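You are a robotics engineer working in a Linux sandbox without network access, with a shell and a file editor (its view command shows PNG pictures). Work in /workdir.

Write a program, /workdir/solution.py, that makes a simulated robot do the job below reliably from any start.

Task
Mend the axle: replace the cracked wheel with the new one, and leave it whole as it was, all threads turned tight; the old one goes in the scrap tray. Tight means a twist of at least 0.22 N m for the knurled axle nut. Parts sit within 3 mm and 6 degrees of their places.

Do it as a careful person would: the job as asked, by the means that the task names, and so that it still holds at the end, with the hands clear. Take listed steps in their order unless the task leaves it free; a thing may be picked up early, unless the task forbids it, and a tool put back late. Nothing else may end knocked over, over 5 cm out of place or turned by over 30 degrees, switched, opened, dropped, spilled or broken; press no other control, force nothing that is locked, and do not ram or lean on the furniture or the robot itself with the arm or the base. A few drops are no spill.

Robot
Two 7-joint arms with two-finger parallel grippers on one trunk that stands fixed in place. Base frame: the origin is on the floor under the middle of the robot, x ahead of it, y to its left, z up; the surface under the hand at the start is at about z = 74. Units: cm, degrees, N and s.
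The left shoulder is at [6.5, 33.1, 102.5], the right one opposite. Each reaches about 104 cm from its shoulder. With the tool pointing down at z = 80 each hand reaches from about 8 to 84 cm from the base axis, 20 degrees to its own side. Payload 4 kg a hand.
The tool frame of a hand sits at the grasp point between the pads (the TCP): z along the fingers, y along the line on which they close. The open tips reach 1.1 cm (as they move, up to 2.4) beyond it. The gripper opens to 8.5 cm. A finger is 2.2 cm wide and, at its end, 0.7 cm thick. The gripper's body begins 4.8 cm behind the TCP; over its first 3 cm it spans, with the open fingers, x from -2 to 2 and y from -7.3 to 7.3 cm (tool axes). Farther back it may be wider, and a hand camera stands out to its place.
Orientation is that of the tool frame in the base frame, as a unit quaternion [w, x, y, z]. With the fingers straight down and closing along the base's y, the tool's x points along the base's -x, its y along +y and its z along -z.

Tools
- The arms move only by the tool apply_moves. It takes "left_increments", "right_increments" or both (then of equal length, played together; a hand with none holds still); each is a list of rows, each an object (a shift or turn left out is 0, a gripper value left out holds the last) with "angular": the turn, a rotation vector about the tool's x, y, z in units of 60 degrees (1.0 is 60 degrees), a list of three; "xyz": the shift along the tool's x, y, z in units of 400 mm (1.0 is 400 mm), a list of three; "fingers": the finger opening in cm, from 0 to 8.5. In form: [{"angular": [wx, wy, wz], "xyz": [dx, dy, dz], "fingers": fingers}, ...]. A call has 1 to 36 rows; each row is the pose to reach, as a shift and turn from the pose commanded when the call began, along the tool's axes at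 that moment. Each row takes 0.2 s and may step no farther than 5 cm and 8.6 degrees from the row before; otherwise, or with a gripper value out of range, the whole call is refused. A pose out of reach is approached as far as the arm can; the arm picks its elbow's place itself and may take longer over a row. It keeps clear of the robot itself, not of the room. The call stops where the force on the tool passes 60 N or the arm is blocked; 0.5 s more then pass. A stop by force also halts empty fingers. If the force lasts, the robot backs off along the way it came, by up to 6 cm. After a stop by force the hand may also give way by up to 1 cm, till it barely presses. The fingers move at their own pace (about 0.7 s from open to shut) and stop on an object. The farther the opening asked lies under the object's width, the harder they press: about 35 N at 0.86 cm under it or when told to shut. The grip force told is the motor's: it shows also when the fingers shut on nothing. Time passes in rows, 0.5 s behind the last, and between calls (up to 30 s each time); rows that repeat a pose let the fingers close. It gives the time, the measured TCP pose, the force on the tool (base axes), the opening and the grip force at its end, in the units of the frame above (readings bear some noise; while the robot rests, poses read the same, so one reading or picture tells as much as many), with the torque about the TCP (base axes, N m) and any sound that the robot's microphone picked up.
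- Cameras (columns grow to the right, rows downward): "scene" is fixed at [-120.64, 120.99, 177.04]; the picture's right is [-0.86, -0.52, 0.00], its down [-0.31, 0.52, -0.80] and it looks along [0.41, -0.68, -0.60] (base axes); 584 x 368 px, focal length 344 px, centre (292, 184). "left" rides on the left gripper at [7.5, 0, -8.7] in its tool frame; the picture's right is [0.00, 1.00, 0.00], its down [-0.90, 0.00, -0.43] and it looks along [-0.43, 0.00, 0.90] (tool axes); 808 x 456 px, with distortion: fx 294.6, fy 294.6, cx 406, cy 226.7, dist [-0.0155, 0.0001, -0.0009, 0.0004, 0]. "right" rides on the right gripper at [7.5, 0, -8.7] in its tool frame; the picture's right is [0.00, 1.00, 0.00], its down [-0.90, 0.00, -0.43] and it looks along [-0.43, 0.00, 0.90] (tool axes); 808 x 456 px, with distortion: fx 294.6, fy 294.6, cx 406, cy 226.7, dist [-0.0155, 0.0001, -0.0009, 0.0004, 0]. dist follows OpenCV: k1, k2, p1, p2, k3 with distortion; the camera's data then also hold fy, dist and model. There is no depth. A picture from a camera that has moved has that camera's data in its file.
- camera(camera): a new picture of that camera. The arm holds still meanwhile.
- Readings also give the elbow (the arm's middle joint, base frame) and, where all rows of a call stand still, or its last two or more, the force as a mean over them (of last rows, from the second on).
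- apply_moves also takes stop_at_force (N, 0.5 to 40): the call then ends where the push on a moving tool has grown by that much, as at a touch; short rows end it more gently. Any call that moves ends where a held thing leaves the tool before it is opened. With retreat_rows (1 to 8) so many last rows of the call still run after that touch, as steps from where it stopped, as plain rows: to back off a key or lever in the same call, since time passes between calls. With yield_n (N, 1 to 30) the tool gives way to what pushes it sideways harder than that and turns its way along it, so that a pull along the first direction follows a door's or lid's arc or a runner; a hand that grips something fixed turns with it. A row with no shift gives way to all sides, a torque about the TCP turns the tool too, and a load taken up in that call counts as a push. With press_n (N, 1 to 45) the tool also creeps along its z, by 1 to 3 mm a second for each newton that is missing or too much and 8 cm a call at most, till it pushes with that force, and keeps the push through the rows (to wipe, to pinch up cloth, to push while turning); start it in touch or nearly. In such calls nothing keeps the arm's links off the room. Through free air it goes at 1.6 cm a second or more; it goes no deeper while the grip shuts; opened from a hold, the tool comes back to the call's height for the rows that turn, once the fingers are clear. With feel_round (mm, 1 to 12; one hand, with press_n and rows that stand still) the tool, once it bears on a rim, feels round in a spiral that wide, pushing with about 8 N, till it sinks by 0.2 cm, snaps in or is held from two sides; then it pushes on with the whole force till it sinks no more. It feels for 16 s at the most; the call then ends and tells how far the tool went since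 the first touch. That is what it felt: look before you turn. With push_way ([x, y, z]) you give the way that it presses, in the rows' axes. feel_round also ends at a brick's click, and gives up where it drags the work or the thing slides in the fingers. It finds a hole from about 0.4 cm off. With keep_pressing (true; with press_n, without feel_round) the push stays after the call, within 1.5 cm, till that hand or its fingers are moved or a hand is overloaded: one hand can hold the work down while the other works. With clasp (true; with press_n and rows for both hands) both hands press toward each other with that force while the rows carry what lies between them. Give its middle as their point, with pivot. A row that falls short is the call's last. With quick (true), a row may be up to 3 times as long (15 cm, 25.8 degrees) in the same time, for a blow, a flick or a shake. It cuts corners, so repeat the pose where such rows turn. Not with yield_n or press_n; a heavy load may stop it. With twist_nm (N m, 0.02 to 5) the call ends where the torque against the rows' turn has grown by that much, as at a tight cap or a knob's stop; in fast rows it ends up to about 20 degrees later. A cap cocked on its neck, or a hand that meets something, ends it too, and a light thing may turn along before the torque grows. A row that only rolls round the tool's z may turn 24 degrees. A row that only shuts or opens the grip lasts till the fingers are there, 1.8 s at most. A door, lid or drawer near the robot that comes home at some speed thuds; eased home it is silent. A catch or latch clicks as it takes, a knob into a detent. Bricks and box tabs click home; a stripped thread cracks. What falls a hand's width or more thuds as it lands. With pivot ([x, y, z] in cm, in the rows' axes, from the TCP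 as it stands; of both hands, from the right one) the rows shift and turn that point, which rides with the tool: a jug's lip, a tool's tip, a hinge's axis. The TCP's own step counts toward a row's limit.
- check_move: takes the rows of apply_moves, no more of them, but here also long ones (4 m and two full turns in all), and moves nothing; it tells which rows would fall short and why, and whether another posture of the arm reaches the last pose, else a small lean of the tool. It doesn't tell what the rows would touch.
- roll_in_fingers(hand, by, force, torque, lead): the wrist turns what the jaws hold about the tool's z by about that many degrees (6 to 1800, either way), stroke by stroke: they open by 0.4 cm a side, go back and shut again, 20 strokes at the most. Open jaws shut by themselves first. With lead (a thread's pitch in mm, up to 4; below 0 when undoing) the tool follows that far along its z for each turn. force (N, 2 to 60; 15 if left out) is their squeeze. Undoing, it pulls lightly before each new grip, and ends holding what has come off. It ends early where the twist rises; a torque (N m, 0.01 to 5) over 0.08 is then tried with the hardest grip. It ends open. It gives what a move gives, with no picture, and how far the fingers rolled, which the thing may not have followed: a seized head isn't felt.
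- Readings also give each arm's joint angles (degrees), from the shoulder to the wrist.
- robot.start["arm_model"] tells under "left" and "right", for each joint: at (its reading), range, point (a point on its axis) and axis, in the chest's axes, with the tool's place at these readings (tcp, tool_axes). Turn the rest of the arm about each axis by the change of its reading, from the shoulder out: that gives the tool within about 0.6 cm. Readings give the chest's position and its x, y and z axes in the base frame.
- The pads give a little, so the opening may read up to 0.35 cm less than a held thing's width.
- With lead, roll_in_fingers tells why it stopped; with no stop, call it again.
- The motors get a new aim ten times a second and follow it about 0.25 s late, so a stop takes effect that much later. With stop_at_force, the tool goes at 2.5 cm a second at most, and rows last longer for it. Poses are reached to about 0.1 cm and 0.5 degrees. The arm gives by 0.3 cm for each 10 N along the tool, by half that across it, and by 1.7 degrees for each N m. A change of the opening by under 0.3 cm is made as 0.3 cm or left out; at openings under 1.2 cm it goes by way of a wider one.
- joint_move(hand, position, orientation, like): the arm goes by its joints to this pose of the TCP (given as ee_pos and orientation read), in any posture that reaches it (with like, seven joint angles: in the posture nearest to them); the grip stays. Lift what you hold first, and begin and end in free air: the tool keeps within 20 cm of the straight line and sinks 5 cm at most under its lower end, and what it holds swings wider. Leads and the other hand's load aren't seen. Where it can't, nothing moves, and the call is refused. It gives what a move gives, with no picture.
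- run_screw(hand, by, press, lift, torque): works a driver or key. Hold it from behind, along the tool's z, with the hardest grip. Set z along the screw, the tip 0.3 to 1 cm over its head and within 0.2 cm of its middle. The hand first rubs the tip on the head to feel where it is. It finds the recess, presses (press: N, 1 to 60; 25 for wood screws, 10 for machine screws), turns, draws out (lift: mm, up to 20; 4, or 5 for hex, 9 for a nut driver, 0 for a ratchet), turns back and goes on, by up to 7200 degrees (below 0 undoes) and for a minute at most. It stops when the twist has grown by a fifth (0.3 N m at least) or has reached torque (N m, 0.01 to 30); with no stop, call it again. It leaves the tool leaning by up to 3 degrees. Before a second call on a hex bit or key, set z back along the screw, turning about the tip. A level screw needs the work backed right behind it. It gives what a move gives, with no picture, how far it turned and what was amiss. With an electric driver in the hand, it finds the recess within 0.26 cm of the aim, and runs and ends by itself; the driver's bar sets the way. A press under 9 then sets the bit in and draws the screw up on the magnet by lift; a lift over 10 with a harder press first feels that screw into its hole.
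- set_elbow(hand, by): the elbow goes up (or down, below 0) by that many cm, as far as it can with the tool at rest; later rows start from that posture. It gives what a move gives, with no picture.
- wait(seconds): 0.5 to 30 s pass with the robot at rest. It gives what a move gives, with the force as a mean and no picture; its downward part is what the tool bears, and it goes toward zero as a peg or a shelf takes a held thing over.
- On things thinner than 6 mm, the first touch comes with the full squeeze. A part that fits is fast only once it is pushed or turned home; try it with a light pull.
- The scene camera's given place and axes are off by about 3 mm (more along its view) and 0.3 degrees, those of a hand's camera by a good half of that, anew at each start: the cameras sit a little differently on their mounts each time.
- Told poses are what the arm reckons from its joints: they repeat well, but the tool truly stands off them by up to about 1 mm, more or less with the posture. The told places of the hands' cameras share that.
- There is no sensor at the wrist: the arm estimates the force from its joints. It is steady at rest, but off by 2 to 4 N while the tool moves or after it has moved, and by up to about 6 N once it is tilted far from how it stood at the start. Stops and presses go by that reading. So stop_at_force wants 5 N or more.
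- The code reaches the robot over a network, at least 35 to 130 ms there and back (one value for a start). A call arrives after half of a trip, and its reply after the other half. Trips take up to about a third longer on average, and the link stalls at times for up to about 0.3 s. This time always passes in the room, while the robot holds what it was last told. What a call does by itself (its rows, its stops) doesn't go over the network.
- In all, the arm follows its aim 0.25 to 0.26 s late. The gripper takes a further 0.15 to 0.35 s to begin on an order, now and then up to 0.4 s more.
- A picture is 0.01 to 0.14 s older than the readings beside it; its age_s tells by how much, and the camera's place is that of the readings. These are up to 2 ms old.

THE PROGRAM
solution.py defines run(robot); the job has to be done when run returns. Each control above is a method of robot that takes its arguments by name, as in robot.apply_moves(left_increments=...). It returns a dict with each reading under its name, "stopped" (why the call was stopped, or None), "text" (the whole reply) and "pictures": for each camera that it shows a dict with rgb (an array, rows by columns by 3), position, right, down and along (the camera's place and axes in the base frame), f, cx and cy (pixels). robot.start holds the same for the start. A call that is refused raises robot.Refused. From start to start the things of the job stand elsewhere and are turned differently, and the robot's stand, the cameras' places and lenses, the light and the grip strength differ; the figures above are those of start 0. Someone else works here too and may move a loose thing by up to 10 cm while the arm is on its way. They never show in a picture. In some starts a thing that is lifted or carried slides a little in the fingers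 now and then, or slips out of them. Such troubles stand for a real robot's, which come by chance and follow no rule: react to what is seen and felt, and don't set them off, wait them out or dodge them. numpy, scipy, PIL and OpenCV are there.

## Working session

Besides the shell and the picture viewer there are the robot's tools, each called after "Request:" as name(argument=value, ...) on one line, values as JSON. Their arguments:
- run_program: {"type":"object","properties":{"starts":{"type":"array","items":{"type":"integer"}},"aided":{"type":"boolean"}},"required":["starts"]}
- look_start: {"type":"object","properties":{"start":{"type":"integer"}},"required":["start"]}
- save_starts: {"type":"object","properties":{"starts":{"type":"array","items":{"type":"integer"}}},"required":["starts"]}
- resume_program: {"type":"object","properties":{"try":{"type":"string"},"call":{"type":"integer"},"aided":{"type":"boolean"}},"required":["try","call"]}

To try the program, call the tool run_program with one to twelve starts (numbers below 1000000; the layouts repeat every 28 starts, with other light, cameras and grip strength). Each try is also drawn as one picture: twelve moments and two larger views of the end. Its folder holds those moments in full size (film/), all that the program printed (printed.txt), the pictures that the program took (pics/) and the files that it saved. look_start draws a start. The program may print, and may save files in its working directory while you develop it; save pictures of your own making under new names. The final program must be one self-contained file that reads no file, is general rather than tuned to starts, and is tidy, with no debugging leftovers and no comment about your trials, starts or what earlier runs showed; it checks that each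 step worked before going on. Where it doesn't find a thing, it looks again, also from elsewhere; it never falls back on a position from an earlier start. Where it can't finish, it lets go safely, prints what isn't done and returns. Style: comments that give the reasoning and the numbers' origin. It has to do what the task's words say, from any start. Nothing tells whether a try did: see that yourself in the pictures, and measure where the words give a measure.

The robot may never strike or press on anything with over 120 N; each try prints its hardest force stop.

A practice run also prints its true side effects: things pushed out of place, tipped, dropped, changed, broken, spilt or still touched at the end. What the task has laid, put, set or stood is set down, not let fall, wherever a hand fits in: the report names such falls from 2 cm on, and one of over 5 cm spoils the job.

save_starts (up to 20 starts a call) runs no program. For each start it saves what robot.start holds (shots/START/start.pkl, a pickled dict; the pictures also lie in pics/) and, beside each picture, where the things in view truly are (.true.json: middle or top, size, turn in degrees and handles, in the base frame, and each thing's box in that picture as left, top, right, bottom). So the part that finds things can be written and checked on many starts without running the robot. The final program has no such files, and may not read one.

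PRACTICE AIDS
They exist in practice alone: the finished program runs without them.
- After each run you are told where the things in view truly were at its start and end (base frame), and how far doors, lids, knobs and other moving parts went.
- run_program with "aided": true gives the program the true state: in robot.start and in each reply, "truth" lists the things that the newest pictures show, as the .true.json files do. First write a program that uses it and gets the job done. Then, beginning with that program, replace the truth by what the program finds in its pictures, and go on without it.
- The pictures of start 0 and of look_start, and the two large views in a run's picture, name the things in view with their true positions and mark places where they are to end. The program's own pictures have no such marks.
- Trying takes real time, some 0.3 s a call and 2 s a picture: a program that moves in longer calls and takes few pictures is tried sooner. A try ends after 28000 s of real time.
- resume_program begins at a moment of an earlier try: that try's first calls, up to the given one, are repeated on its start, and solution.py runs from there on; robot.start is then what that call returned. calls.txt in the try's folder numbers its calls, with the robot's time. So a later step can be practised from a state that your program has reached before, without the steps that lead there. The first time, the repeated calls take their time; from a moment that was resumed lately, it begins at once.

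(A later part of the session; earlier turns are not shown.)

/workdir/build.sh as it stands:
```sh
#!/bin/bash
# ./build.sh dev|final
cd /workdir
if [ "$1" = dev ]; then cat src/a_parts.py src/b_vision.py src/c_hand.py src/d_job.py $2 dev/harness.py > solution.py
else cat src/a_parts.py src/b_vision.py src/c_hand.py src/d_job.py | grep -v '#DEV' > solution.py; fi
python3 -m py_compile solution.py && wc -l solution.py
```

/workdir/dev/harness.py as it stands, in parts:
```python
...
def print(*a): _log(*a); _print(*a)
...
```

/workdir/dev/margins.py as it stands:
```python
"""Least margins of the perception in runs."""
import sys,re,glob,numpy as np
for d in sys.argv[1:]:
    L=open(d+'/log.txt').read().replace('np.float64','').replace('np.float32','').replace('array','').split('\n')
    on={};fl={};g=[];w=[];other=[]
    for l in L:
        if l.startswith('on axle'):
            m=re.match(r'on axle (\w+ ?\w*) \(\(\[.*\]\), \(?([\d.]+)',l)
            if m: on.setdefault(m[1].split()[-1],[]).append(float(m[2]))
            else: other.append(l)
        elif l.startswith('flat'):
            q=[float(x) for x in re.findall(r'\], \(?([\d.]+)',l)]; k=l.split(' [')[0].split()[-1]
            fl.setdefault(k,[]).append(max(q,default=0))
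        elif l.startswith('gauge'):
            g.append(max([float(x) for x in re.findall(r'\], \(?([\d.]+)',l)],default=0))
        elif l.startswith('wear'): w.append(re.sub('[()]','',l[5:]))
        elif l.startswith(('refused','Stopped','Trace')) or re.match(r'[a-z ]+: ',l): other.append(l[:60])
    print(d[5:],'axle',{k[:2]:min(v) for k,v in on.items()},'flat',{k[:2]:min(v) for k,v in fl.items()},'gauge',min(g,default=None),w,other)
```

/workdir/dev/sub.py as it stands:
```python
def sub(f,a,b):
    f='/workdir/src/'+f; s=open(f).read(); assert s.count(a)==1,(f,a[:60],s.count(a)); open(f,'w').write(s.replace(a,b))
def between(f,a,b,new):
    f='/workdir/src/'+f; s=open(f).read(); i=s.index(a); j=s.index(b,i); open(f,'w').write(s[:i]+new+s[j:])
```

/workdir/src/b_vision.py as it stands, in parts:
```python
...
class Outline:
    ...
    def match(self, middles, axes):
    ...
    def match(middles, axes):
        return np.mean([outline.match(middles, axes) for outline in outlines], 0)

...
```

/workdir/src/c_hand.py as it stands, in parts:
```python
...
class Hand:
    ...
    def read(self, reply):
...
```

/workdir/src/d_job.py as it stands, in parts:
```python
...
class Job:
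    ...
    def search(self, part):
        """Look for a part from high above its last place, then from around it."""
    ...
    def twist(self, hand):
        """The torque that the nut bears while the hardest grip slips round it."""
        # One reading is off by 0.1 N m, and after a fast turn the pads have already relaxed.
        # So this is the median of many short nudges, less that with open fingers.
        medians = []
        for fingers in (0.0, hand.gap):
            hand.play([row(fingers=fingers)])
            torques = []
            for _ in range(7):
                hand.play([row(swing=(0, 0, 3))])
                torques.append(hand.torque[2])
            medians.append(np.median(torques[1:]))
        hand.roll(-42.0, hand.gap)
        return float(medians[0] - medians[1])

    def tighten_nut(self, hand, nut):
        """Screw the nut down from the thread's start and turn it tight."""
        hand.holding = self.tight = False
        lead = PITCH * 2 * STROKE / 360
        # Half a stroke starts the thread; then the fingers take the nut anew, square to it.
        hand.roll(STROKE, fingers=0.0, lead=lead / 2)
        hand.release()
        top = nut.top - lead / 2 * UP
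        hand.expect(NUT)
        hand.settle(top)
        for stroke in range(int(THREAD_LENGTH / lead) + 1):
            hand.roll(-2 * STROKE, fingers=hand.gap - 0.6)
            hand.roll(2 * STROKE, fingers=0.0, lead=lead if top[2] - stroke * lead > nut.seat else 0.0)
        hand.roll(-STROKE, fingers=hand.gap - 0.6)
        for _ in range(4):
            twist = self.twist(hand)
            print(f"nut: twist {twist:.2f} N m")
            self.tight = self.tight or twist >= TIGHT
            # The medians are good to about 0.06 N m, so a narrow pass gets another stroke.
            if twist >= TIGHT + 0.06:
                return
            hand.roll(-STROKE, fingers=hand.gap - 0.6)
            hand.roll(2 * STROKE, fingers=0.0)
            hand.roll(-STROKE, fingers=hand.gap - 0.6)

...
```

```bash
cd /workdir && cat > dev/twists.py <<'EOF'
import sys,re,numpy as np
for d in sys.argv[1:]:
    L=open(d+'/log.txt').read().split('\n')
    for i,l in enumerate(L):
        if l.startswith('nut: twist'):
            rows=L[i-17:i-1]
            T=[float(re.search(r'T \[[^,]*, [^,]*, ([^\]]*)\]',r).group(1)) for r in rows]
            g=float(re.search(r' g (\S+)',rows[3]).group(1)); w=float(re.search(r' w (\S+)',rows[3]).group(1))
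            z=float(re.search(r'\[[^,]*, [^,]*, ([^\]]*)\] F',rows[3]).group(1))
            print(d[5:],rows[3].split()[2],'g',g,'w',w,'z',z,l[10:15],'shut',T[1:8],'open %.2f sd %.2f'%(np.mean(T[9:]),np.std(T[9:])))
EOF
python3 dev/twists.py runs/039_* runs/040_* | sort -k4 -n; grep -h "sound\|crack" runs/040_*/log.txt | grep -v "CR " | head
```

```text
039_start122 r g 26.6 w 3.57 z 96.31  0.40 shut [0.39, 0.24, 0.2, 0.32, 0.43, 0.52, 0.44] open -0.02 sd 0.07
040_start138 r g 28.8 w 3.59 z 96.33  0.28 shut [0.32, 0.25, 0.18, -0.05, 0.15, 0.32, 0.42] open -0.05 sd 0.06
039_start126 l g 30.0 w 3.55 z 96.25  0.32 shut [0.32, 0.41, 0.29, 0.52, 0.66, 0.64, 0.28] open 0.13 sd 0.04
040_start139 l g 32.0 w 3.52 z 96.25  0.39 shut [0.03, 0.16, 0.47, 0.44, 0.37, 0.34, 0.23] open -0.02 sd 0.15
040_start137 l g 33.1 w 3.55 z 96.32  0.34 shut [0.35, 0.33, 0.15, 0.17, 0.41, 0.54, 0.38] open 0.02 sd 0.03
040_start141 l g 33.8 w 3.6 z 96.27  0.26 shut [0.37, 0.29, 0.17, 0.12, 0.06, 0.27, 0.45] open -0.03 sd 0.04
040_start141 l g 33.9 w 3.6 z 96.32  0.28 shut [0.3, 0.22, 0.17, 0.03, 0.08, 0.26, 0.47] open -0.08 sd 0.03
040_start144 l g 33.9 w 3.55 z 96.31  0.41 shut [0.26, 0.19, 0.02, 0.34, 0.45, 0.42, 0.31] open -0.07 sd 0.05
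039_start128 l g 34.0 w 3.55 z 96.35  0.43 shut [0.14, 0.02, 0.52, 0.32, 0.26, 0.15, 0.01] open -0.18 sd 0.12
040_start141 l g 34.0 w 3.6 z 96.31  0.18 shut [0.2, 0.14, 0.1, -0.03, -0.03, 0.24, 0.33] open -0.06 sd 0.05
039_start100 l g 34.6 w 3.55 z 96.35  0.34 shut [0.3, 0.32, 0.21, 0.26, 0.5, 0.64, 0.56] open 0.09 sd 0.05
039_start131 l g 35.1 w 3.57 z 96.34  0.36 shut [0.24, 0.13, 0.05, 0.28, 0.41, 0.48, 0.25] open -0.11 sd 0.04
040_start134 l g 35.1 w 3.53 z 96.25  0.33 shut [0.07, 0.22, 0.31, 0.44, 0.28, 0.32, 0.2] open -0.04 sd 0.06
039_start125 l g 35.5 w 3.6 z 96.04  0.46 shut [0.51, 0.45, 0.36, 0.27, 0.45, 0.55, 0.7] open -0.00 sd 0.06
040_start133 r g 35.5 w 3.57 z 96.33  0.30 shut [0.34, 0.2, 0.15, 0.21, 0.45, 0.65, 0.43] open 0.03 sd 0.04
040_start142 r g 35.5 w 3.6 z 96.32  0.35 shut [0.67, 0.46, 0.33, 0.17, 0.2, 0.27, 0.48] open 0.01 sd 0.11
040_start152 l g 36.2 w 3.53 z 96.06  0.46 shut [0.21, 0.25, 0.49, 0.72, 0.57, 0.61, 0.35] open 0.06 sd 0.06
040_start148 l g 36.8 w 3.55 z 96.26  0.43 shut [0.28, 0.21, 0.05, 0.34, 0.54, 0.57, 0.41] open -0.04 sd 0.02
040_start145 l g 37.4 w 3.53 z 96.07  0.51 shut [0.05, 0.35, 0.57, 0.64, 0.63, 0.4, 0.33] open -0.04 sd 0.08
039_start130 r g 37.6 w 3.6 z 96.36  0.23 shut [0.3, 0.22, 0.19, 0.16, 0.16, 0.34, 0.48] open -0.01 sd 0.04
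039_start132 r g 38.3 w 3.59 z 96.32  0.38 shut [0.52, 0.43, 0.36, 0.25, 0.08, 0.33, 0.51] open -0.05 sd 0.05
040_start146 r g 40.1 w 3.56 z 96.26  0.53 shut [0.35, 0.4, 0.29, 0.54, 0.56, 0.59, 0.5] open 0.00 sd 0.05
039_start129 l g 40.3 w 3.57 z 96.32  0.42 shut [0.37, 0.03, 0.41, 0.45, 0.59, 0.5, 0.28] open -0.02 sd 0.08
039_start108 l g 43.2 w 3.52 z 96.11  0.40 shut [0.21, 0.02, 0.19, 0.43, 0.58, 0.38, 0.26] open -0.09 sd 0.02
039_start121 r g 43.4 w 3.56 z 96.3  0.50 shut [0.36, 0.23, 0.25, 0.49, 0.64, 0.59, 0.53] open 0.01 sd 0.02
039_start124 l g 43.6 w 3.57 z 96.16  0.45 shut [0.21, 0.19, 0.3, 0.41, 0.46, 0.34, 0.17] open -0.12 sd 0.05
```

```bash
cd /workdir && cat > /tmp/t.py <<'EOF'
import sys,re,glob,numpy as np
out=[]
for d in sorted(glob.glob('runs/03[569]_*')+glob.glob('runs/040_*')):
    try: L=open(d+'/log.txt').read().split('\n')
    except: continue
    for i,l in enumerate(L):
        if l.startswith('nut: twist'):
            rows=L[i-17:i-1]
            T=np.array([float(re.search(r'T \[[^,]*, [^,]*, ([^\]]*)\]',r).group(1)) for r in rows])
            s,o=T[1:8],T[9:]
            out.append((np.median(s[1:])-np.median(o[1:]), np.sort(s)[-2]-np.sort(o)[-2], np.sort(s)[-2]-np.median(o), s.max()-np.median(o), np.sort(o)[-2]-np.median(o)))
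out=np.array(out); print(len(out))
for k,n in enumerate(['median','2nd-2nd','2nd-med','max-med','open 2nd-med']): print(n,np.percentile(out[:,k],[0,5,25,50,75,100]).round(2))
EOF
python3 /tmp/t.py
```

```text
43
median [0.18 0.26 0.31 0.36 0.43 0.55]
2nd-2nd [0.25 0.29 0.38 0.43 0.49 0.6 ]
2nd-med [0.33 0.34 0.42 0.49 0.54 0.67]
max-med [0.42 0.44 0.51 0.56 0.63 0.73]
open 2nd-med [0.   0.01 0.02 0.04 0.08 0.15]
```

```bash
cd /workdir && cat > /tmp/e3.py <<'EOF'
import sys; sys.path.insert(0,'dev')
from sub import sub
sub('d_job.py','''        # One reading is off by 0.1 N m, and after a fast turn the pads have already relaxed.
        # So this is the median of many short nudges, less that with open fingers.
        medians = []
''','''        # After a fast turn the pads have already relaxed, so this takes short nudges, over the
        # 18 degrees in which the twist swells and fades. One reading is off by 0.1 N m, so the
        # second highest counts, less the same with open fingers.
        highs = []
''')
sub('d_job.py','''            medians.append(np.median(torques[1:]))
''','''            highs.append(sorted(torques)[-2])
''')
sub('d_job.py','''        return float(medians[0] - medians[1])''','''        return float(highs[0] - highs[1])''')
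sub('d_job.py','''            # The medians are good to about 0.06 N m, so''','''            # That is good to about 0.06 N m, so''')
EOF
python3 /tmp/e3.py && ./build.sh dev && python3 dev/margins.py runs/040_* | cut -c1-170
```

```text
1558 solution.py
040_start133 axle {'nu': 0.91, 'wa': 0.84, 'wh': 1.0, 'sp': 0.83} flat {'nu': 0.96, 'wa': 0.99, 'wh': 0.94, 'sp': 0.77} gauge 0.94 ['0.5 0.37', '0.19 0.77'] ['nut: twist 
040_start134 axle {'nu': 0.94, 'wa': 0.93, 'wh': 0.99, 'sp': 0.78} flat {'nu': 0.98, 'wa': 0.99, 'wh': 0.78, 'sp': 0.91} gauge 0.9 ['0.47 0.33', '0.12 0.79'] ['new wheel:
040_start137 axle {'nu': 0.91, 'wa': 0.91, 'wh': 1.0, 'sp': 0.8} flat {'nu': 0.97, 'wa': 1.0, 'wh': 0.98, 'sp': 0.75} gauge 0.95 ['0.52 0.35', '0.22 0.78'] ['nut: twist 0
040_start138 axle {'nu': 0.91, 'wa': 0.9, 'wh': 0.99, 'sp': 0.85} flat {'nu': 0.9, 'wa': 0.99, 'wh': 0.85, 'sp': 0.79} gauge 0.91 ['0.47 0.4', '0.14 0.82'] ['nut: twist 0
040_start139 axle {'nu': 0.91, 'wa': 0.83, 'wh': 0.97, 'sp': 0.87} flat {'nu': 0.99, 'wa': 1.0, 'wh': 0.97, 'sp': 0.9} gauge 0.94 ['0.49 0.36', '0.14 0.77'] ['upper space
040_start141 axle {'nu': 0.88, 'wa': 0.88, 'wh': 0.99, 'sp': 0.83} flat {'nu': 0.98, 'wa': 0.89, 'wh': 0.96, 'sp': 0.97} gauge 0.91 ['0.55 0.3', '0.16 0.8'] ['nut: twist 
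040_start142 axle {'nu': 0.9, 'wa': 0.9, 'wh': 0.99, 'sp': 0.84} flat {'nu': 0.96, 'wa': 0.99, 'wh': 0.97, 'sp': 0.85} gauge 0.88 ['0.5 0.35', '0.15 0.78'] ['nut: twist 0
040_start144 axle {'nu': 0.93, 'wa': 0.87, 'wh': 0.98, 'sp': 0.85} flat {'nu': 1.0, 'wa': 1.0, 'wh': 0.93, 'sp': 0.82} gauge 0.93 ['0.45 0.37', '0.09 0.74'] ['nut: twist 
040_start145 axle {'nu': 0.92, 'wa': 0.88, 'wh': 0.99, 'sp': 0.83} flat {'nu': 1.0, 'wa': 1.0, 'wh': 0.88, 'sp': 0.88} gauge 0.94 ['0.56 0.35', '0.25 0.76'] ['washer: it 
040_start146 axle {'nu': 0.95, 'wa': 0.94, 'wh': 0.96, 'sp': 0.83} flat {'nu': 0.84, 'wa': 0.94, 'wh': 0.98, 'sp': 1.0} gauge 0.87 ['0.56 0.33', '0.21 0.77'] ['upper spac
040_start148 axle {'nu': 0.91, 'wa': 0.92, 'wh': 0.99, 'sp': 0.81} flat {'nu': 1.0, 'wa': 1.0, 'wh': 0.92, 'sp': 0.82} gauge 0.94 ['0.48 0.38', '0.15 0.77'] ['top wheel: 
040_start152 axle {'nu': 0.96, 'wa': 0.81, 'wh': 0.99, 'sp': 0.85} flat {'nu': 0.94, 'wa': 0.88, 'wh': 0.88, 'sp': 0.84} gauge 0.91 ['0.41 0.43', '0.08 0.85'] ['nut: twis
```

Request:
run_program(starts=[154,155,156,157,159,162,164,165,166,167,169,170], aided=true)

```text
start 154: the program ran to its end; ended at 609 s after 249 calls; force stops 0; side effects: none; picture: runs/041_start154/film.png
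truly, at the start (base frame, cm): wheel middle [60.0, 7.0, 77.8], turned -90.0 degrees; wheel middle [62.6, 27.2, 76.2], turned 73.0 degrees; wheel middle [60.0, 7.0, 91.0], turned -90.0 degrees; brass axle washer middle [60.0, 7.0, 93.4], turned -90.0 degrees; knurled axle nut middle [60.0, 7.0, 94.5], turned -90.0 degrees; cracked wheel middle [60.0, 7.0, 84.4], turned -90.0 degrees; scrap tray top [84.3, -16.9, 74.4], turned -124.0 degrees
truly, at the end (base frame, cm): wheel middle [60.0, 7.0, 77.8], turned -90.0 degrees; axle spacer middle [60.0, 7.0, 81.1], turned -90.0 degrees; wheel middle [60.0, 7.0, 84.4], turned 52.0 degrees; wheel middle [60.0, 6.9, 90.9], turned -91.0 degrees; brass axle washer middle [60.0, 6.9, 93.4], turned -88.0 degrees; knurled axle nut middle [60.0, 7.0, 94.4], turned -156.0 degrees; cracked wheel middle [84.6, -16.7, 76.6], turned -115.0 degrees; scrap tray top [84.3, -16.9, 74.4], turned -124.0 degrees; blue clutch puck middle [55.5, 55.5, 75.9], turned -180.0 degrees; blue clutch puck middle [55.5, 60.3, 75.9], turned -180.0 degrees; red clutch puck middle [55.5, 65.1, 75.9], turned -180.0 degrees; blue clutch puck middle [55.5, 69.9, 75.9], turned -180.0 degrees; red clutch puck middle [55.5, 74.7, 75.9], turned -180.0 degrees; knurled clutch nut middle [66.0, 68.0, 74.8], turned -90.0 degrees; red clutch puck middle [55.5, 79.5, 75.9], turned -180.0 degrees
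nut: twist 0.43 N m
The axle is mended.
calls 249 real 289

start 155: the program ran to its end; ended at 600 s after 253 calls; force stops 0; side effects: none; picture: runs/041_start155/film.png
truly, at the start (base frame, cm): wheel middle [60.0, -3.0, 77.8], turned -90.0 degrees; wheel middle [68.4, 14.6, 76.2], turned -143.0 degrees; wheel middle [60.0, -3.0, 91.0], turned -90.0 degrees; brass axle washer middle [60.0, -3.0, 93.4], turned -90.0 degrees; knurled axle nut middle [60.0, -3.0, 94.5], turned -90.0 degrees; cracked wheel middle [60.0, -3.0, 84.4], turned -90.0 degrees; scrap tray top [61.3, -32.3, 74.4], turned -114.0 degrees
truly, at the end (base frame, cm): wheel middle [60.0, -3.0, 77.8], turned -90.0 degrees; wheel middle [60.0, -3.0, 84.4], turned -161.0 degrees; wheel middle [60.0, -2.9, 90.9], turned -91.0 degrees; cracked wheel middle [61.5, -32.0, 76.6], turned -120.0 degrees; scrap tray top [61.3, -32.3, 74.4], turned -114.0 degrees; blue clutch puck middle [55.5, 45.5, 75.9], turned -180.0 degrees; scrap tray middle [61.3, -32.3, 75.4], turned -114.0 degrees
nut: twist 0.57 N m
The axle is mended.
calls 253 real 296

start 156: the program ran to its end; ended at 628 s after 273 calls; force stops 0; side effects: none; picture: runs/041_start156/film.png
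truly, at the start (base frame, cm): wheel middle [60.0, 17.0, 77.8], turned -90.0 degrees; wheel middle [57.0, 32.4, 76.2], turned 177.0 degrees; wheel middle [60.0, 17.0, 91.0], turned -90.0 degrees; brass axle washer middle [60.0, 17.0, 93.4], turned -90.0 degrees; knurled axle nut middle [60.0, 17.0, 94.5], turned -90.0 degrees; cracked wheel middle [60.0, 17.0, 84.4], turned -90.0 degrees; scrap tray top [84.3, -11.2, 74.4], turned -51.0 degrees
truly, at the end (base frame, cm): wheel middle [60.0, 17.0, 77.8], turned -90.0 degrees; wheel middle [60.0, 17.0, 84.4], turned 159.0 degrees; wheel middle [60.0, 17.0, 90.9], turned -92.0 degrees; brass axle washer middle [60.0, 17.0, 93.4], turned -93.0 degrees; knurled axle nut middle [60.0, 17.0, 94.4], turned -163.0 degrees; cracked wheel middle [84.6, -11.0, 76.6], turned -114.0 degrees; blue clutch puck middle [55.5, 65.5, 75.9], turned -180.0 degrees; blue clutch puck middle [55.5, 70.3, 75.9], turned -180.0 degrees; red clutch puck middle [55.5, 75.1, 75.9], turned -180.0 degrees; blue clutch puck middle [55.5, 79.9, 75.9], turned -180.0 degrees
new wheel: it slipped out of the fingers
nut: twist 0.48 N m
The axle is mended.
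calls 273 real 303

start 157: the program ran to its end; ended at 605 s after 246 calls; force stops 0; side effects: none; picture: runs/041_start157/film.png
truly, at the start (base frame, cm): wheel middle [65.0, 2.0, 77.8], turned -90.0 degrees; wheel middle [74.2, 22.3, 76.2], turned 62.0 degrees; wheel middle [65.0, 2.0, 91.0], turned -90.0 degrees; brass axle washer middle [65.0, 2.0, 93.4], turned -90.0 degrees; knurled axle nut middle [65.0, 2.0, 94.5], turned -90.0 degrees; cracked wheel middle [65.0, 2.0, 84.4], turned -90.0 degrees; scrap tray top [77.2, -24.0, 74.4], turned -81.0 degrees
truly, at the end (base frame, cm): wheel middle [65.0, 2.0, 77.8], turned -90.0 degrees; wheel middle [65.0, 2.0, 84.4], turned 42.0 degrees; wheel middle [65.0, 2.1, 90.9], turned -91.0 degrees; brass axle washer middle [65.0, 2.0, 93.4], turned -92.0 degrees; knurled axle nut middle [65.0, 2.0, 94.4], turned -157.0 degrees; cracked wheel middle [77.5, -24.1, 76.6], turned -113.0 degrees; scrap tray top [77.2, -24.0, 74.4], turned -81.0 degrees; blue clutch puck middle [60.5, 50.5, 75.9], turned -180.0 degrees; blue clutch puck middle [60.5, 55.3, 75.9], turned -180.0 degrees; red clutch puck middle [60.5, 60.1, 75.9], turned -180.0 degrees; blue clutch puck middle [60.5, 64.9, 75.9], turned -180.0 degrees; red clutch puck middle [60.5, 69.7, 75.9], turned -180.0 degrees; red clutch puck middle [60.5, 74.5, 75.9], turned -180.0 degrees; knurled clutch nut middle [71.0, 63.0, 74.8], turned -90.0 degrees
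nut: twist 0.47 N m
The axle is mended.
calls 246 real 287

start 159: the program ran to its end; ended at 590 s after 247 calls; force stops 0; side effects: none; picture: runs/041_start159/film.png
truly, at the start (base frame, cm): wheel middle [60.0, 7.0, 77.8], turned -90.0 degrees; wheel middle [72.9, 26.4, 76.2], turned 87.0 degrees; wheel middle [60.0, 7.0, 91.0], turned -90.0 degrees; brass axle washer middle [60.0, 7.0, 93.4], turned -90.0 degrees; knurled axle nut middle [60.0, 7.0, 94.5], turned -90.0 degrees; cracked wheel middle [60.0, 7.0, 84.4], turned -90.0 degrees; scrap tray top [67.5, -20.6, 74.4], turned -94.0 degrees
truly, at the end (base frame, cm): wheel middle [60.0, 7.0, 77.8], turned -90.0 degrees; wheel middle [60.0, 6.9, 84.4], turned 66.0 degrees; wheel middle [60.0, 6.9, 90.9], turned -92.0 degrees; brass axle washer middle [60.0, 7.0, 93.4], turned -91.0 degrees; knurled axle nut middle [60.0, 7.0, 94.4], turned -157.0 degrees; cracked wheel middle [67.6, -20.5, 76.6], turned -114.0 degrees; scrap tray top [67.5, -20.6, 74.4], turned -94.0 degrees; blue clutch puck middle [55.5, 55.5, 75.9], turned -180.0 degrees; blue clutch puck middle [55.5, 60.3, 75.9], turned -180.0 degrees; red clutch puck middle [55.5, 65.1, 75.9], turned -180.0 degrees; blue clutch puck middle [55.5, 69.9, 75.9], turned -180.0 degrees; red clutch puck middle [55.5, 74.7, 75.9], turned -180.0 degrees; knurled clutch nut middle [66.0, 68.0, 74.8], turned -90.0 degrees; red clutch puck middle [55.5, 79.5, 75.9], turned -180.0 degrees
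nut: twist 0.36 N m
The axle is mended.
calls 247 real 284

start 162: the program ran to its end; ended at 678 s after 293 calls; force stops 0; side effects: none; picture: runs/041_start162/film.png
truly, at the start (base frame, cm): wheel middle [65.0, 2.0, 77.8], turned -90.0 degrees; wheel middle [64.5, 26.8, 76.2], turned 20.0 degrees; wheel middle [65.0, 2.0, 91.0], turned -90.0 degrees; brass axle washer middle [65.0, 2.0, 93.4], turned -90.0 degrees; knurled axle nut middle [65.0, 2.0, 94.5], turned -90.0 degrees; cracked wheel middle [65.0, 2.0, 84.4], turned -90.0 degrees; scrap tray top [69.1, -28.0, 74.4], turned -64.0 degrees
truly, at the end (base frame, cm): wheel middle [65.0, 2.0, 77.8], turned -91.0 degrees; wheel middle [65.0, 2.0, 84.4], turned -9.0 degrees; wheel middle [65.0, 2.1, 90.9], turned -93.0 degrees; brass axle washer middle [65.0, 1.9, 93.4], turned -78.0 degrees; knurled axle nut middle [65.0, 2.0, 94.4], turned -161.0 degrees; cracked wheel middle [69.3, -27.8, 76.6], turned -116.0 degrees; scrap tray top [69.1, -28.0, 74.4], turned -64.0 degrees; blue clutch puck middle [60.5, 50.5, 75.9], turned -180.0 degrees; blue clutch puck middle [60.5, 55.3, 75.9], turned -180.0 degrees; red clutch puck middle [60.5, 60.1, 75.9], turned -180.0 degrees; blue clutch puck middle [60.5, 64.9, 75.9], turned -180.0 degrees; red clutch puck middle [60.5, 69.7, 75.9], turned -180.0 degrees; red clutch puck middle [60.5, 74.5, 75.9], turned -180.0 degrees; knurled clutch nut middle [71.0, 63.0, 74.8], turned -90.0 degrees
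new wheel: it slipped out of the fingers
washer: it slipped out of the fingers
nut: twist 0.41 N m
The axle is mended.
calls 293 real 320

start 164: the program ran to its end; ended at 607 s after 247 calls; force stops 0; side effects: none; picture: runs/041_start164/film.png
truly, at the start (base frame, cm): wheel middle [70.0, 27.0, 77.8], turned -90.0 degrees; wheel middle [60.3, 45.2, 76.2], turned 117.0 degrees; wheel middle [70.0, 27.0, 91.0], turned -90.0 degrees; brass axle washer middle [70.0, 27.0, 93.4], turned -90.0 degrees; knurled axle nut middle [70.0, 27.0, 94.5], turned -90.0 degrees; cracked wheel middle [70.0, 27.0, 84.4], turned -90.0 degrees; scrap tray top [91.1, -0.9, 74.4], turned -99.0 degrees
truly, at the end (base frame, cm): wheel middle [70.0, 27.0, 77.8], turned -90.0 degrees; wheel middle [70.0, 27.0, 84.4], turned 98.0 degrees; wheel middle [70.0, 27.0, 90.9], turned -91.0 degrees; brass axle washer middle [70.1, 26.9, 93.4], turned -92.0 degrees; knurled axle nut middle [70.0, 27.0, 94.4], turned -164.0 degrees; cracked wheel middle [91.3, -0.5, 76.6], turned -110.0 degrees
nut: twist 0.48 N m
The axle is mended.
calls 247 real 291

start 165: the program ran to its end; ended at 623 s after 250 calls; force stops 0; side effects: none; picture: runs/041_start165/film.png
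truly, at the start (base frame, cm): wheel middle [65.0, 2.0, 77.8], turned -90.0 degrees; wheel middle [76.5, 25.7, 76.2], turned 71.0 degrees; wheel middle [65.0, 2.0, 91.0], turned -90.0 degrees; brass axle washer middle [65.0, 2.0, 93.4], turned -90.0 degrees; knurled axle nut middle [65.0, 2.0, 94.5], turned -90.0 degrees; cracked wheel middle [65.0, 2.0, 84.4], turned -90.0 degrees; scrap tray top [71.5, -20.4, 74.4], turned -114.0 degrees
truly, at the end (base frame, cm): wheel middle [65.0, 2.0, 77.8], turned -90.0 degrees; wheel middle [65.0, 2.0, 84.4], turned 48.0 degrees; wheel middle [65.0, 2.0, 90.9], turned -92.0 degrees; brass axle washer middle [65.1, 2.0, 93.4], turned -92.0 degrees; knurled axle nut middle [65.0, 2.0, 94.4], turned -163.0 degrees; cracked wheel middle [71.6, -20.4, 76.6], turned -110.0 degrees; scrap tray top [71.5, -20.4, 74.4], turned -114.0 degrees; blue clutch puck middle [60.5, 50.5, 75.9], turned -180.0 degrees; blue clutch puck middle [60.5, 55.3, 75.9], turned -180.0 degrees; red clutch puck middle [60.5, 60.1, 75.9], turned -180.0 degrees; blue clutch puck middle [60.5, 64.9, 75.9], turned -180.0 degrees; red clutch puck middle [60.5, 69.7, 75.9], turned -180.0 degrees; red clutch puck middle [60.5, 74.5, 75.9], turned -180.0 degrees; knurled clutch nut middle [71.0, 63.0, 74.8], turned -90.0 degrees
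nut: twist 0.47 N m
The axle is mended.
calls 250 real 296

start 166: the program ran to its end; ended at 595 s after 250 calls; force stops 0; side effects: none; picture: runs/041_start166/film.png
truly, at the start (base frame, cm): wheel middle [60.0, -3.0, 77.8], turned -90.0 degrees; wheel middle [63.8, 33.2, 76.2], turned -102.0 degrees; wheel middle [60.0, -3.0, 91.0], turned -90.0 degrees; brass axle washer middle [60.0, -3.0, 93.4], turned -90.0 degrees; knurled axle nut middle [60.0, -3.0, 94.5], turned -90.0 degrees; cracked wheel middle [60.0, -3.0, 84.4], turned -90.0 degrees; scrap tray top [74.7, -30.2, 74.4], turned -85.0 degrees
truly, at the end (base frame, cm): wheel middle [60.0, -3.0, 77.8], turned -90.0 degrees; wheel middle [60.0, -3.0, 84.4], turned -138.0 degrees; wheel middle [60.0, -3.0, 90.9], turned -92.0 degrees; knurled axle nut middle [60.0, -3.0, 94.4], turned -161.0 degrees; cracked wheel middle [74.6, -30.3, 76.6], turned -117.0 degrees; scrap tray top [74.7, -30.2, 74.4], turned -85.0 degrees; blue clutch puck middle [55.5, 50.3, 75.9], turned -180.0 degrees; red clutch puck middle [55.5, 55.1, 75.9], turned -180.0 degrees; blue clutch puck middle [55.5, 45.5, 75.9], turned -180.0 degrees; blue clutch puck middle [55.5, 59.9, 75.9], turned -180.0 degrees; red clutch puck middle [55.5, 64.7, 75.9], turned -180.0 degrees; red clutch puck middle [55.5, 69.5, 75.9], turned -180.0 degrees; knurled clutch nut middle [66.0, 58.0, 74.8], turned -90.0 degrees; stepped steel collar middle [66.0, 69.0, 74.9], turned -90.0 degrees
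nut: twist 0.32 N m
The axle is mended.
calls 250 real 285

start 167: the program ran to its end; ended at 614 s after 255 calls; force stops 0; side effects: none; picture: runs/041_start167/film.png
truly, at the start (base frame, cm): wheel middle [60.0, 2.0, 77.8], turned -90.0 degrees; wheel middle [59.8, 20.1, 76.2], turned -9.0 degrees; wheel middle [60.0, 2.0, 91.0], turned -90.0 degrees; brass axle washer middle [60.0, 2.0, 93.4], turned -90.0 degrees; knurled axle nut middle [60.0, 2.0, 94.5], turned -90.0 degrees; cracked wheel middle [60.0, 2.0, 84.4], turned -90.0 degrees; scrap tray top [74.1, -30.9, 74.4], turned -98.0 degrees
truly, at the end (base frame, cm): wheel middle [60.0, 2.0, 77.8], turned -90.0 degrees; wheel middle [60.0, 2.0, 84.4], turned -26.0 degrees; wheel middle [60.0, 2.0, 90.9], turned -92.0 degrees; brass axle washer middle [60.0, 1.9, 93.4], turned -91.0 degrees; knurled axle nut middle [60.0, 2.0, 94.4], turned -162.0 degrees; cracked wheel middle [74.3, -30.6, 76.6], turned -121.0 degrees; blue clutch puck middle [55.5, 50.5, 75.9], turned -180.0 degrees; blue clutch puck middle [55.5, 55.3, 75.9], turned -180.0 degrees; red clutch puck middle [55.5, 60.1, 75.9], turned -180.0 degrees; blue clutch puck middle [55.5, 64.9, 75.9], turned -180.0 degrees; red clutch puck middle [55.5, 69.7, 75.9], turned -180.0 degrees; red clutch puck middle [55.5, 74.5, 75.9], turned -180.0 degrees; knurled clutch nut middle [66.0, 63.0, 74.8], turned -90.0 degrees
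nut: twist 0.47 N m
The axle is mended.
calls 255 real 295

start 169: the program ran to its end; ended at 601 s after 254 calls; force stops 0; side effects: none; picture: runs/041_start169/film.png
truly, at the start (base frame, cm): wheel middle [65.0, 12.0, 77.8], turned -90.0 degrees; wheel middle [60.7, 36.9, 76.2], turned -16.0 degrees; wheel middle [65.0, 12.0, 91.0], turned -90.0 degrees; brass axle washer middle [65.0, 12.0, 93.4], turned -90.0 degrees; knurled axle nut middle [65.0, 12.0, 94.5], turned -90.0 degrees; cracked wheel middle [65.0, 12.0, 84.4], turned -90.0 degrees; scrap tray top [67.5, -23.0, 74.4], turned -100.0 degrees
truly, at the end (base frame, cm): wheel middle [65.0, 12.0, 77.8], turned -90.0 degrees; wheel middle [64.9, 12.0, 84.4], turned -41.0 degrees; wheel middle [65.1, 12.0, 90.9], turned -92.0 degrees; brass axle washer middle [65.1, 12.0, 93.4], turned -92.0 degrees; knurled axle nut middle [65.0, 12.0, 94.4], turned -158.0 degrees; cracked wheel middle [67.7, -23.2, 76.6], turned -117.0 degrees; scrap tray top [67.5, -23.0, 74.4], turned -100.0 degrees; blue clutch puck middle [60.5, 60.5, 75.9], turned -180.0 degrees; blue clutch puck middle [60.5, 65.3, 75.9], turned -180.0 degrees; red clutch puck middle [60.5, 70.1, 75.9], turned -180.0 degrees; blue clutch puck middle [60.5, 74.9, 75.9], turned -180.0 degrees
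nut: twist 0.38 N m
The axle is mended.
calls 254 real 281

start 170: the program ran to its end; ended at 620 s after 247 calls; force stops 0; side effects: none; picture: runs/041_start170/film.png
truly, at the start (base frame, cm): wheel middle [65.0, -8.0, 77.8], turned -90.0 degrees; wheel middle [68.9, 26.1, 76.2], turned 75.0 degrees; wheel middle [65.0, -8.0, 91.0], turned -90.0 degrees; brass axle washer middle [65.0, -8.0, 93.4], turned -90.0 degrees; knurled axle nut middle [65.0, -8.0, 94.5], turned -90.0 degrees; cracked wheel middle [65.0, -8.0, 84.4], turned -90.0 degrees; scrap tray top [88.5, -27.6, 74.4], turned -92.0 degrees
truly, at the end (base frame, cm): wheel middle [65.0, -8.0, 77.8], turned -90.0 degrees; wheel middle [65.0, -7.9, 84.4], turned 45.0 degrees; axle spacer middle [65.1, -8.0, 87.7], turned -90.0 degrees; wheel middle [65.0, -7.9, 90.9], turned -91.0 degrees; cracked wheel middle [88.5, -27.6, 76.6], turned -104.0 degrees; scrap tray top [88.5, -27.6, 74.4], turned -92.0 degrees; blue clutch puck middle [60.5, 45.3, 75.9], turned -180.0 degrees; blue clutch puck middle [60.5, 40.5, 75.9], turned -180.0 degrees; stepped steel collar middle [71.0, 64.0, 74.9], turned -90.0 degrees
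nut: twist 0.48 N m
The axle is mended.
calls 247 real 287
```

```bash
cd /workdir && cat > /tmp/t.py <<'EOF'
import sys,re,glob,numpy as np
for d in sorted(glob.glob('runs/0[234]*_*')):
    try: L=open(d+'/log.txt').read().split('\n')
    except: continue
    for i,l in enumerate(L):
        if 'slipped out' in l and not l.startswith(' '):
            name=l.split(':')[0]
            prev=[x for x in L[max(0,i-3):i] if re.match(r'  #\d+ t',x)]
            if len(prev)<2: continue
            def pos(x): return re.search(r'(\[[^\]]*\]) F',x).group(1)
            nxt=[x for x in L[i+1:i+40] if x.startswith(('on axle','flat','agreed','joint'))][:3]
            print(d[5:],name,pos(prev[-2]),'->',pos(prev[-1]),'|',' ; '.join(re.sub(r'np.float64|array','',x)[:60] for x in nxt[:2]))
EOF
python3 /tmp/t.py | tail -45 | cut -c1-230
```

```text
024_start118 washer [58.09, -3.34, 99.06] -> [58.08, -3.34, 99.11] | on axle washer None ; flat washer [([47.68, -3.81, 74.5], 1.0, 0.0), ([62.05, -2.9
024_start118 washer [35.04, -6.83, 85.24] -> [35.03, -6.82, 85.22] | flat washer [([34.62, -6.88, 74.5], 1.0, 0.0), ([34.62, -6.8 ; agreed [34.6  -6.99 74.62] [ 0.06 -0.07  1.  ] 1.0 level [34
024_start118 washer [59.63, -2.86, 99.18] -> [59.62, -2.82, 99.2] | on axle washer None ; flat washer [([50.44, -5.23, 74.5], 0.81, 0.0), ([61.52, -3.
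024_start118 washer [49.88, -5.6, 76.57] -> [49.9, -5.65, 77.41] | on axle washer None ; flat washer [([51.98, -3.93, 74.5], 1.0, 0.0), ([51.98, -3.9
024_start127 nut [48.56, -14.29, 99.36] -> [48.64, -14.23, 99.39] | flat nut [([70.44, 5.9, 75.6], 0.61, 0.0), ([62.07, -2.39, 7 ; agreed [56.04 -7.08 93.93] [0.01 0.04 1.  ] 0.99 level [56.0
024_start127 washer [53.18, -9.68, 99.14] -> [53.16, -9.7, 99.19] | on axle washer None ; flat washer [([44.14, -16.71, 74.5], 1.0, 0.0), ([41.09, -0.
024_start127 washer [59.4, -3.34, 99.16] -> [59.39, -3.38, 99.17] | on axle washer None ; flat washer [([52.51, -10.83, 74.5], 0.88, 0.0)]
024_start127 washer [46.74, -16.25, 99.17] -> [46.75, -16.22, 99.21] | flat washer [([52.18, -12.54, 74.5], 1.0, 0.0), ([52.18, -12 ; agreed [ 52.1  -12.74  74.83] [0.07 0.06 1.  ] 0.96 level [ 
024_start127 top wheel [48.47, 17.98, 102.42] -> [48.39, 18.0, 102.39] | flat top wheel [([49.42, 17.18, 78.56], 1.0, 0.7), ([68.51,  ; agreed [49.35 17.25 78.49] [ 0.01 -0.    1.  ] 1.0 level [49
024_start127 top wheel [46.48, 21.7, 93.15] -> [46.44, 21.65, 93.11] | flat top wheel [([46.71, 23.91, 78.57], 1.0, 0.6), ([68.58,  ; agreed [46.59 23.85 78.48] [ 0.01 -0.    1.  ] 0.99 level [4
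024_start127 top wheel [46.45, 21.61, 86.57] -> [46.44, 21.62, 86.6] | flat top wheel [([68.56, 14.56, 78.51], 0.99, 0.6), ([28.62, ; agreed [28.61 30.16 78.47] [-0.   -0.01  1.  ] 0.98 level [2
024_start127 upper spacer [52.64, 12.99, 99.56] -> [52.63, 12.94, 99.57] | flat upper spacer [([54.86, 23.15, 76.2], 1.0, 0.0), ([69.06 ; agreed [54.85 23.23 76.16] [0.12 0.01 0.99] 0.94 level [54.8
024_start127 upper spacer [51.52, 15.75, 87.96] -> [51.53, 15.76, 87.92] | flat upper spacer [([51.05, 15.73, 76.2], 1.0, 0.0), ([27.79 ; agreed [50.97 15.84 76.06] [0.1  0.11 0.99] 0.74 level [50.9
024_start127 upper spacer [59.71, -3.96, 99.51] -> [59.71, -3.96, 99.51] | on axle upper spacer None ; flat upper spacer []
024_start135 nut [42.06, 20.08, 85.43] -> [42.03, 20.09, 85.44] | flat nut [([62.4, 25.92, 75.6], 0.59, 0.0), ([62.83, 26.87,  ; flat nut [([45.42, 19.81, 75.6], 0.67, 0.0), ([44.98, 18.75,
024_start140 nut [58.13, 16.27, 99.17] -> [58.1, 16.28, 99.16] | on axle nut None ; flat nut [([55.94, 3.5, 75.6], 1.0, 0.0), ([62.1, 17.85, 75.
024_start140 washer [51.5, 17.93, 99.14] -> [51.46, 17.9, 99.15] | on axle washer (([59.92, 16.91, 93.63]), 0.77, 0.4) ; on axle washer (([59.91, 16.89, 93.64]), 0.78, 0.6)
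025_start118 washer [45.29, -5.97, 76.39] -> [45.31, -5.9, 81.02] | flat washer [([45.39, -5.91, 74.5], 1.0, 0.0), ([45.39, -5.9 ; agreed [45.32 -5.87 74.8 ] [-0.04 -0.08  1.  ] 1.0 level [45
025_start118 washer [45.34, -5.96, 81.44] -> [45.38, -6.03, 99.23] | flat washer [([48.3, -6.36, 74.5], 1.0, 0.0), ([48.3, -6.36, ; agreed [48.29 -6.4  74.58] [-0.07  0.08  0.99] 1.0 level [48
029_start135 nut [38.09, -0.68, 99.85] -> [38.26, -0.67, 83.45] | flat nut [([33.45, 1.26, 75.6], 1.0, 0.0), ([33.45, 1.26, 75 ; agreed [33.58  1.21 75.94] [-0.03 -0.01  1.  ] 0.95 level [3
035_start109 middle wheel [64.52, 1.87, 87.75] -> [64.53, 1.92, 89.57] | on axle middle wheel (([65.07,  1.96, 86.58]), 0.85, 0.6) ; on axle middle wheel (([65.04,  1.99, 86.67]), 0.88, 0.6)
035_start120 top wheel [41.54, -2.72, 79.61] -> [41.64, -2.71, 94.92] | flat top wheel [([42.62, -4.35, 78.61], 0.93, 1.4)] ; agreed [42.65 -4.43 78.58] [-0.01  0.    1.  ] 0.97 level [4
036_start100 upper spacer [27.54, 6.9, 105.65] -> [33.59, 23.7, 106.51] | flat upper spacer [([21.19, 15.5, 76.2], 0.96, 0.0), ([21.55 ; agreed [21.12 15.57 75.95] [-0.03  0.05  1.  ] 0.86 level [2
036_start101 nut [64.91, 2.02, 99.39] -> [43.94, 12.03, 99.4] | flat nut [([43.14, 14.98, 75.6], 1.0, 0.0), ([43.14, 14.98,  ; agreed [43.22 15.06 75.86] [0.06 0.   1.  ] 0.92 level [43.1
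036_start107 nut [60.04, 1.95, 99.38] -> [51.63, 10.45, 99.38] | on axle nut None ; flat nut [([43.62, 18.65, 75.6], 1.0, 0.0), ([67.26, -3.95, 
036_start107 washer [41.94, 20.15, 99.22] -> [45.51, 16.65, 99.12] | flat washer [([42.79, 19.45, 74.5], 1.0, 0.0), ([42.79, 19.4 ; agreed [42.8  19.46 74.58] [-0.01  0.03  1.  ] 1.0 level [42
036_start107 nut [35.34, -0.02, 76.68] -> [35.3, -0.05, 88.2] | flat nut [([36.63, 1.26, 75.6], 1.0, 0.0), ([36.64, 1.27, 75 ; agreed [36.68  1.08 75.85] [-0.05  0.07  1.  ] 1.0 level [36
036_start119 washer [39.94, 7.95, 99.3] -> [60.39, 11.34, 99.15] | on axle washer None ; flat washer [([55.77, 10.92, 74.5], 0.99, 0.1), ([55.77, 10.
036_start119 washer [39.88, 7.97, 76.42] -> [39.9, 8.02, 90.74] | flat washer [([38.99, 6.65, 74.5], 1.0, 0.0), ([38.98, 6.65, ; agreed [38.91  6.66 74.79] [0.09 0.   1.  ] 1.0 level [38.95
039_start100 washer [38.95, 27.12, 76.42] -> [38.76, 27.14, 97.04] | flat washer [([43.22, 39.51, 74.5], 1.0, 0.0), ([43.22, 39.5 ; agreed [43.23 39.4  74.61] [ 0.01 -0.01  1.  ] 1.0 level [43
039_start108 upper spacer [46.56, 56.49, 99.75] -> [46.67, 56.51, 87.87] | flat upper spacer [([61.55, 44.77, 76.2], 0.69, 0.0), ([60.9 ; agreed [45.99 55.03 75.51] [-0.43 -0.9  -0.  ] 0.78 level [4
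039_start108 middle wheel [69.62, 26.59, 87.81] -> [69.56, 26.56, 101.31] | on axle middle wheel (([69.95, 27.08, 86.6 ]), 1.0, 0.9) ; on axle middle wheel (([69.95, 27.11, 86.61]), 1.0, 1.7)
039_start108 washer [52.31, 29.39, 76.38] -> [52.28, 29.46, 90.74] | flat washer [([52.38, 29.44, 74.5], 1.0, 0.0), ([52.38, 29.4 ; agreed [52.41 29.45 74.55] [0.   0.02 1.  ] 1.0 level [52.4 
039_start131 upper spacer [40.47, -0.79, 99.62] -> [40.55, -0.77, 85.84] | flat upper spacer [([35.53, 10.65, 76.2], 0.72, 0.0), ([35.5 ; agreed [43.59 -0.97 76.31] [-0.8   0.32  0.5 ] 0.56 level [4
040_start134 new wheel [63.91, 26.55, 79.62] -> [63.87, 26.53, 94.14] | flat new wheel [([65.68, 23.84, 78.58], 0.99, 0.3)] ; agreed [65.7  23.8  78.52] [0.   0.01 1.  ] 1.0 level [65.7 
040_start134 new wheel [63.04, 17.53, 79.67] -> [63.11, 17.58, 89.34] | flat new wheel [([43.22, -5.27, 78.56], 0.99, 0.5), ([63.82, ; agreed [63.79 17.42 78.53] [0.   0.01 1.  ] 1.0 level [63.8 
040_start145 washer [59.95, 6.9, 95.56] -> [59.96, 6.92, 99.27] | on axle washer (([60.05,  7.01, 93.86]), 0.88, 0.5) ; on axle washer (([60.03,  7.01, 93.91]), 0.93, 0.6)
040_start146 upper spacer [59.42, -3.06, 99.63] -> [52.59, -26.82, 99.67] | flat upper spacer [([52.44, -26.85, 76.2], 1.0, 0.0), ([52.6 ; agreed [ 52.46 -26.83  76.13] [-0.1   0.09  0.99] 0.97 level
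040_start146 new wheel [61.98, 28.9, 79.57] -> [62.0, 28.97, 95.17] | flat new wheel [([62.33, 31.89, 78.53], 1.0, 1.0), ([41.19,  ; agreed [62.35 31.88 78.49] [-0.    0.01  1.  ] 1.0 level [62
040_start146 new wheel [61.67, 31.7, 79.67] -> [61.64, 31.65, 102.4] | flat new wheel [([62.63, 32.09, 78.53], 1.0, 0.7), ([41.23,  ; agreed [62.61 32.1  78.51] [-0.    0.01  1.  ] 0.99 level [6
040_start148 top wheel [41.69, -2.61, 79.5] -> [41.67, -2.64, 90.46] | flat top wheel [([41.11, -4.41, 78.59], 0.92, 1.2), ([67.99, ; agreed [40.99 -4.32 78.5 ] [ 0.   -0.01  1.  ] 0.95 level [4
040_start148 washer [45.17, 26.03, 99.25] -> [54.51, 14.74, 99.15] | flat washer [([51.62, 19.18, 74.5], 1.0, 0.0), ([51.62, 19.1 ; agreed [51.46 19.17 75.52] [0.24 0.28 0.93] 0.28 level [51.2
041_start156 new wheel [56.42, 32.19, 79.68] -> [56.33, 32.14, 90.27] | flat new wheel [([56.98, 32.4, 78.49], 0.99, 0.5), ([60.22,  ; agreed [56.98 32.37 78.47] [0. 0. 1.] 1.0 level [56.97 32.39
041_start162 new wheel [63.85, 26.62, 79.6] -> [63.95, 26.57, 102.46] | flat new wheel [([76.04, 10.69, 78.44], 0.94, 0.5), ([65.13, ; agreed [75.95 10.62 78.51] [0.01 0.01 1.  ] 0.87 level [75.9
041_start162 washer [45.98, 25.98, 76.36] -> [46.0, 25.91, 96.35] | flat washer [([46.36, 18.33, 74.5], 1.0, 0.0), ([46.36, 18.3 ; agreed [46.38 18.35 74.51] [0.02 0.02 1.  ] 0.99 level [46.3
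```

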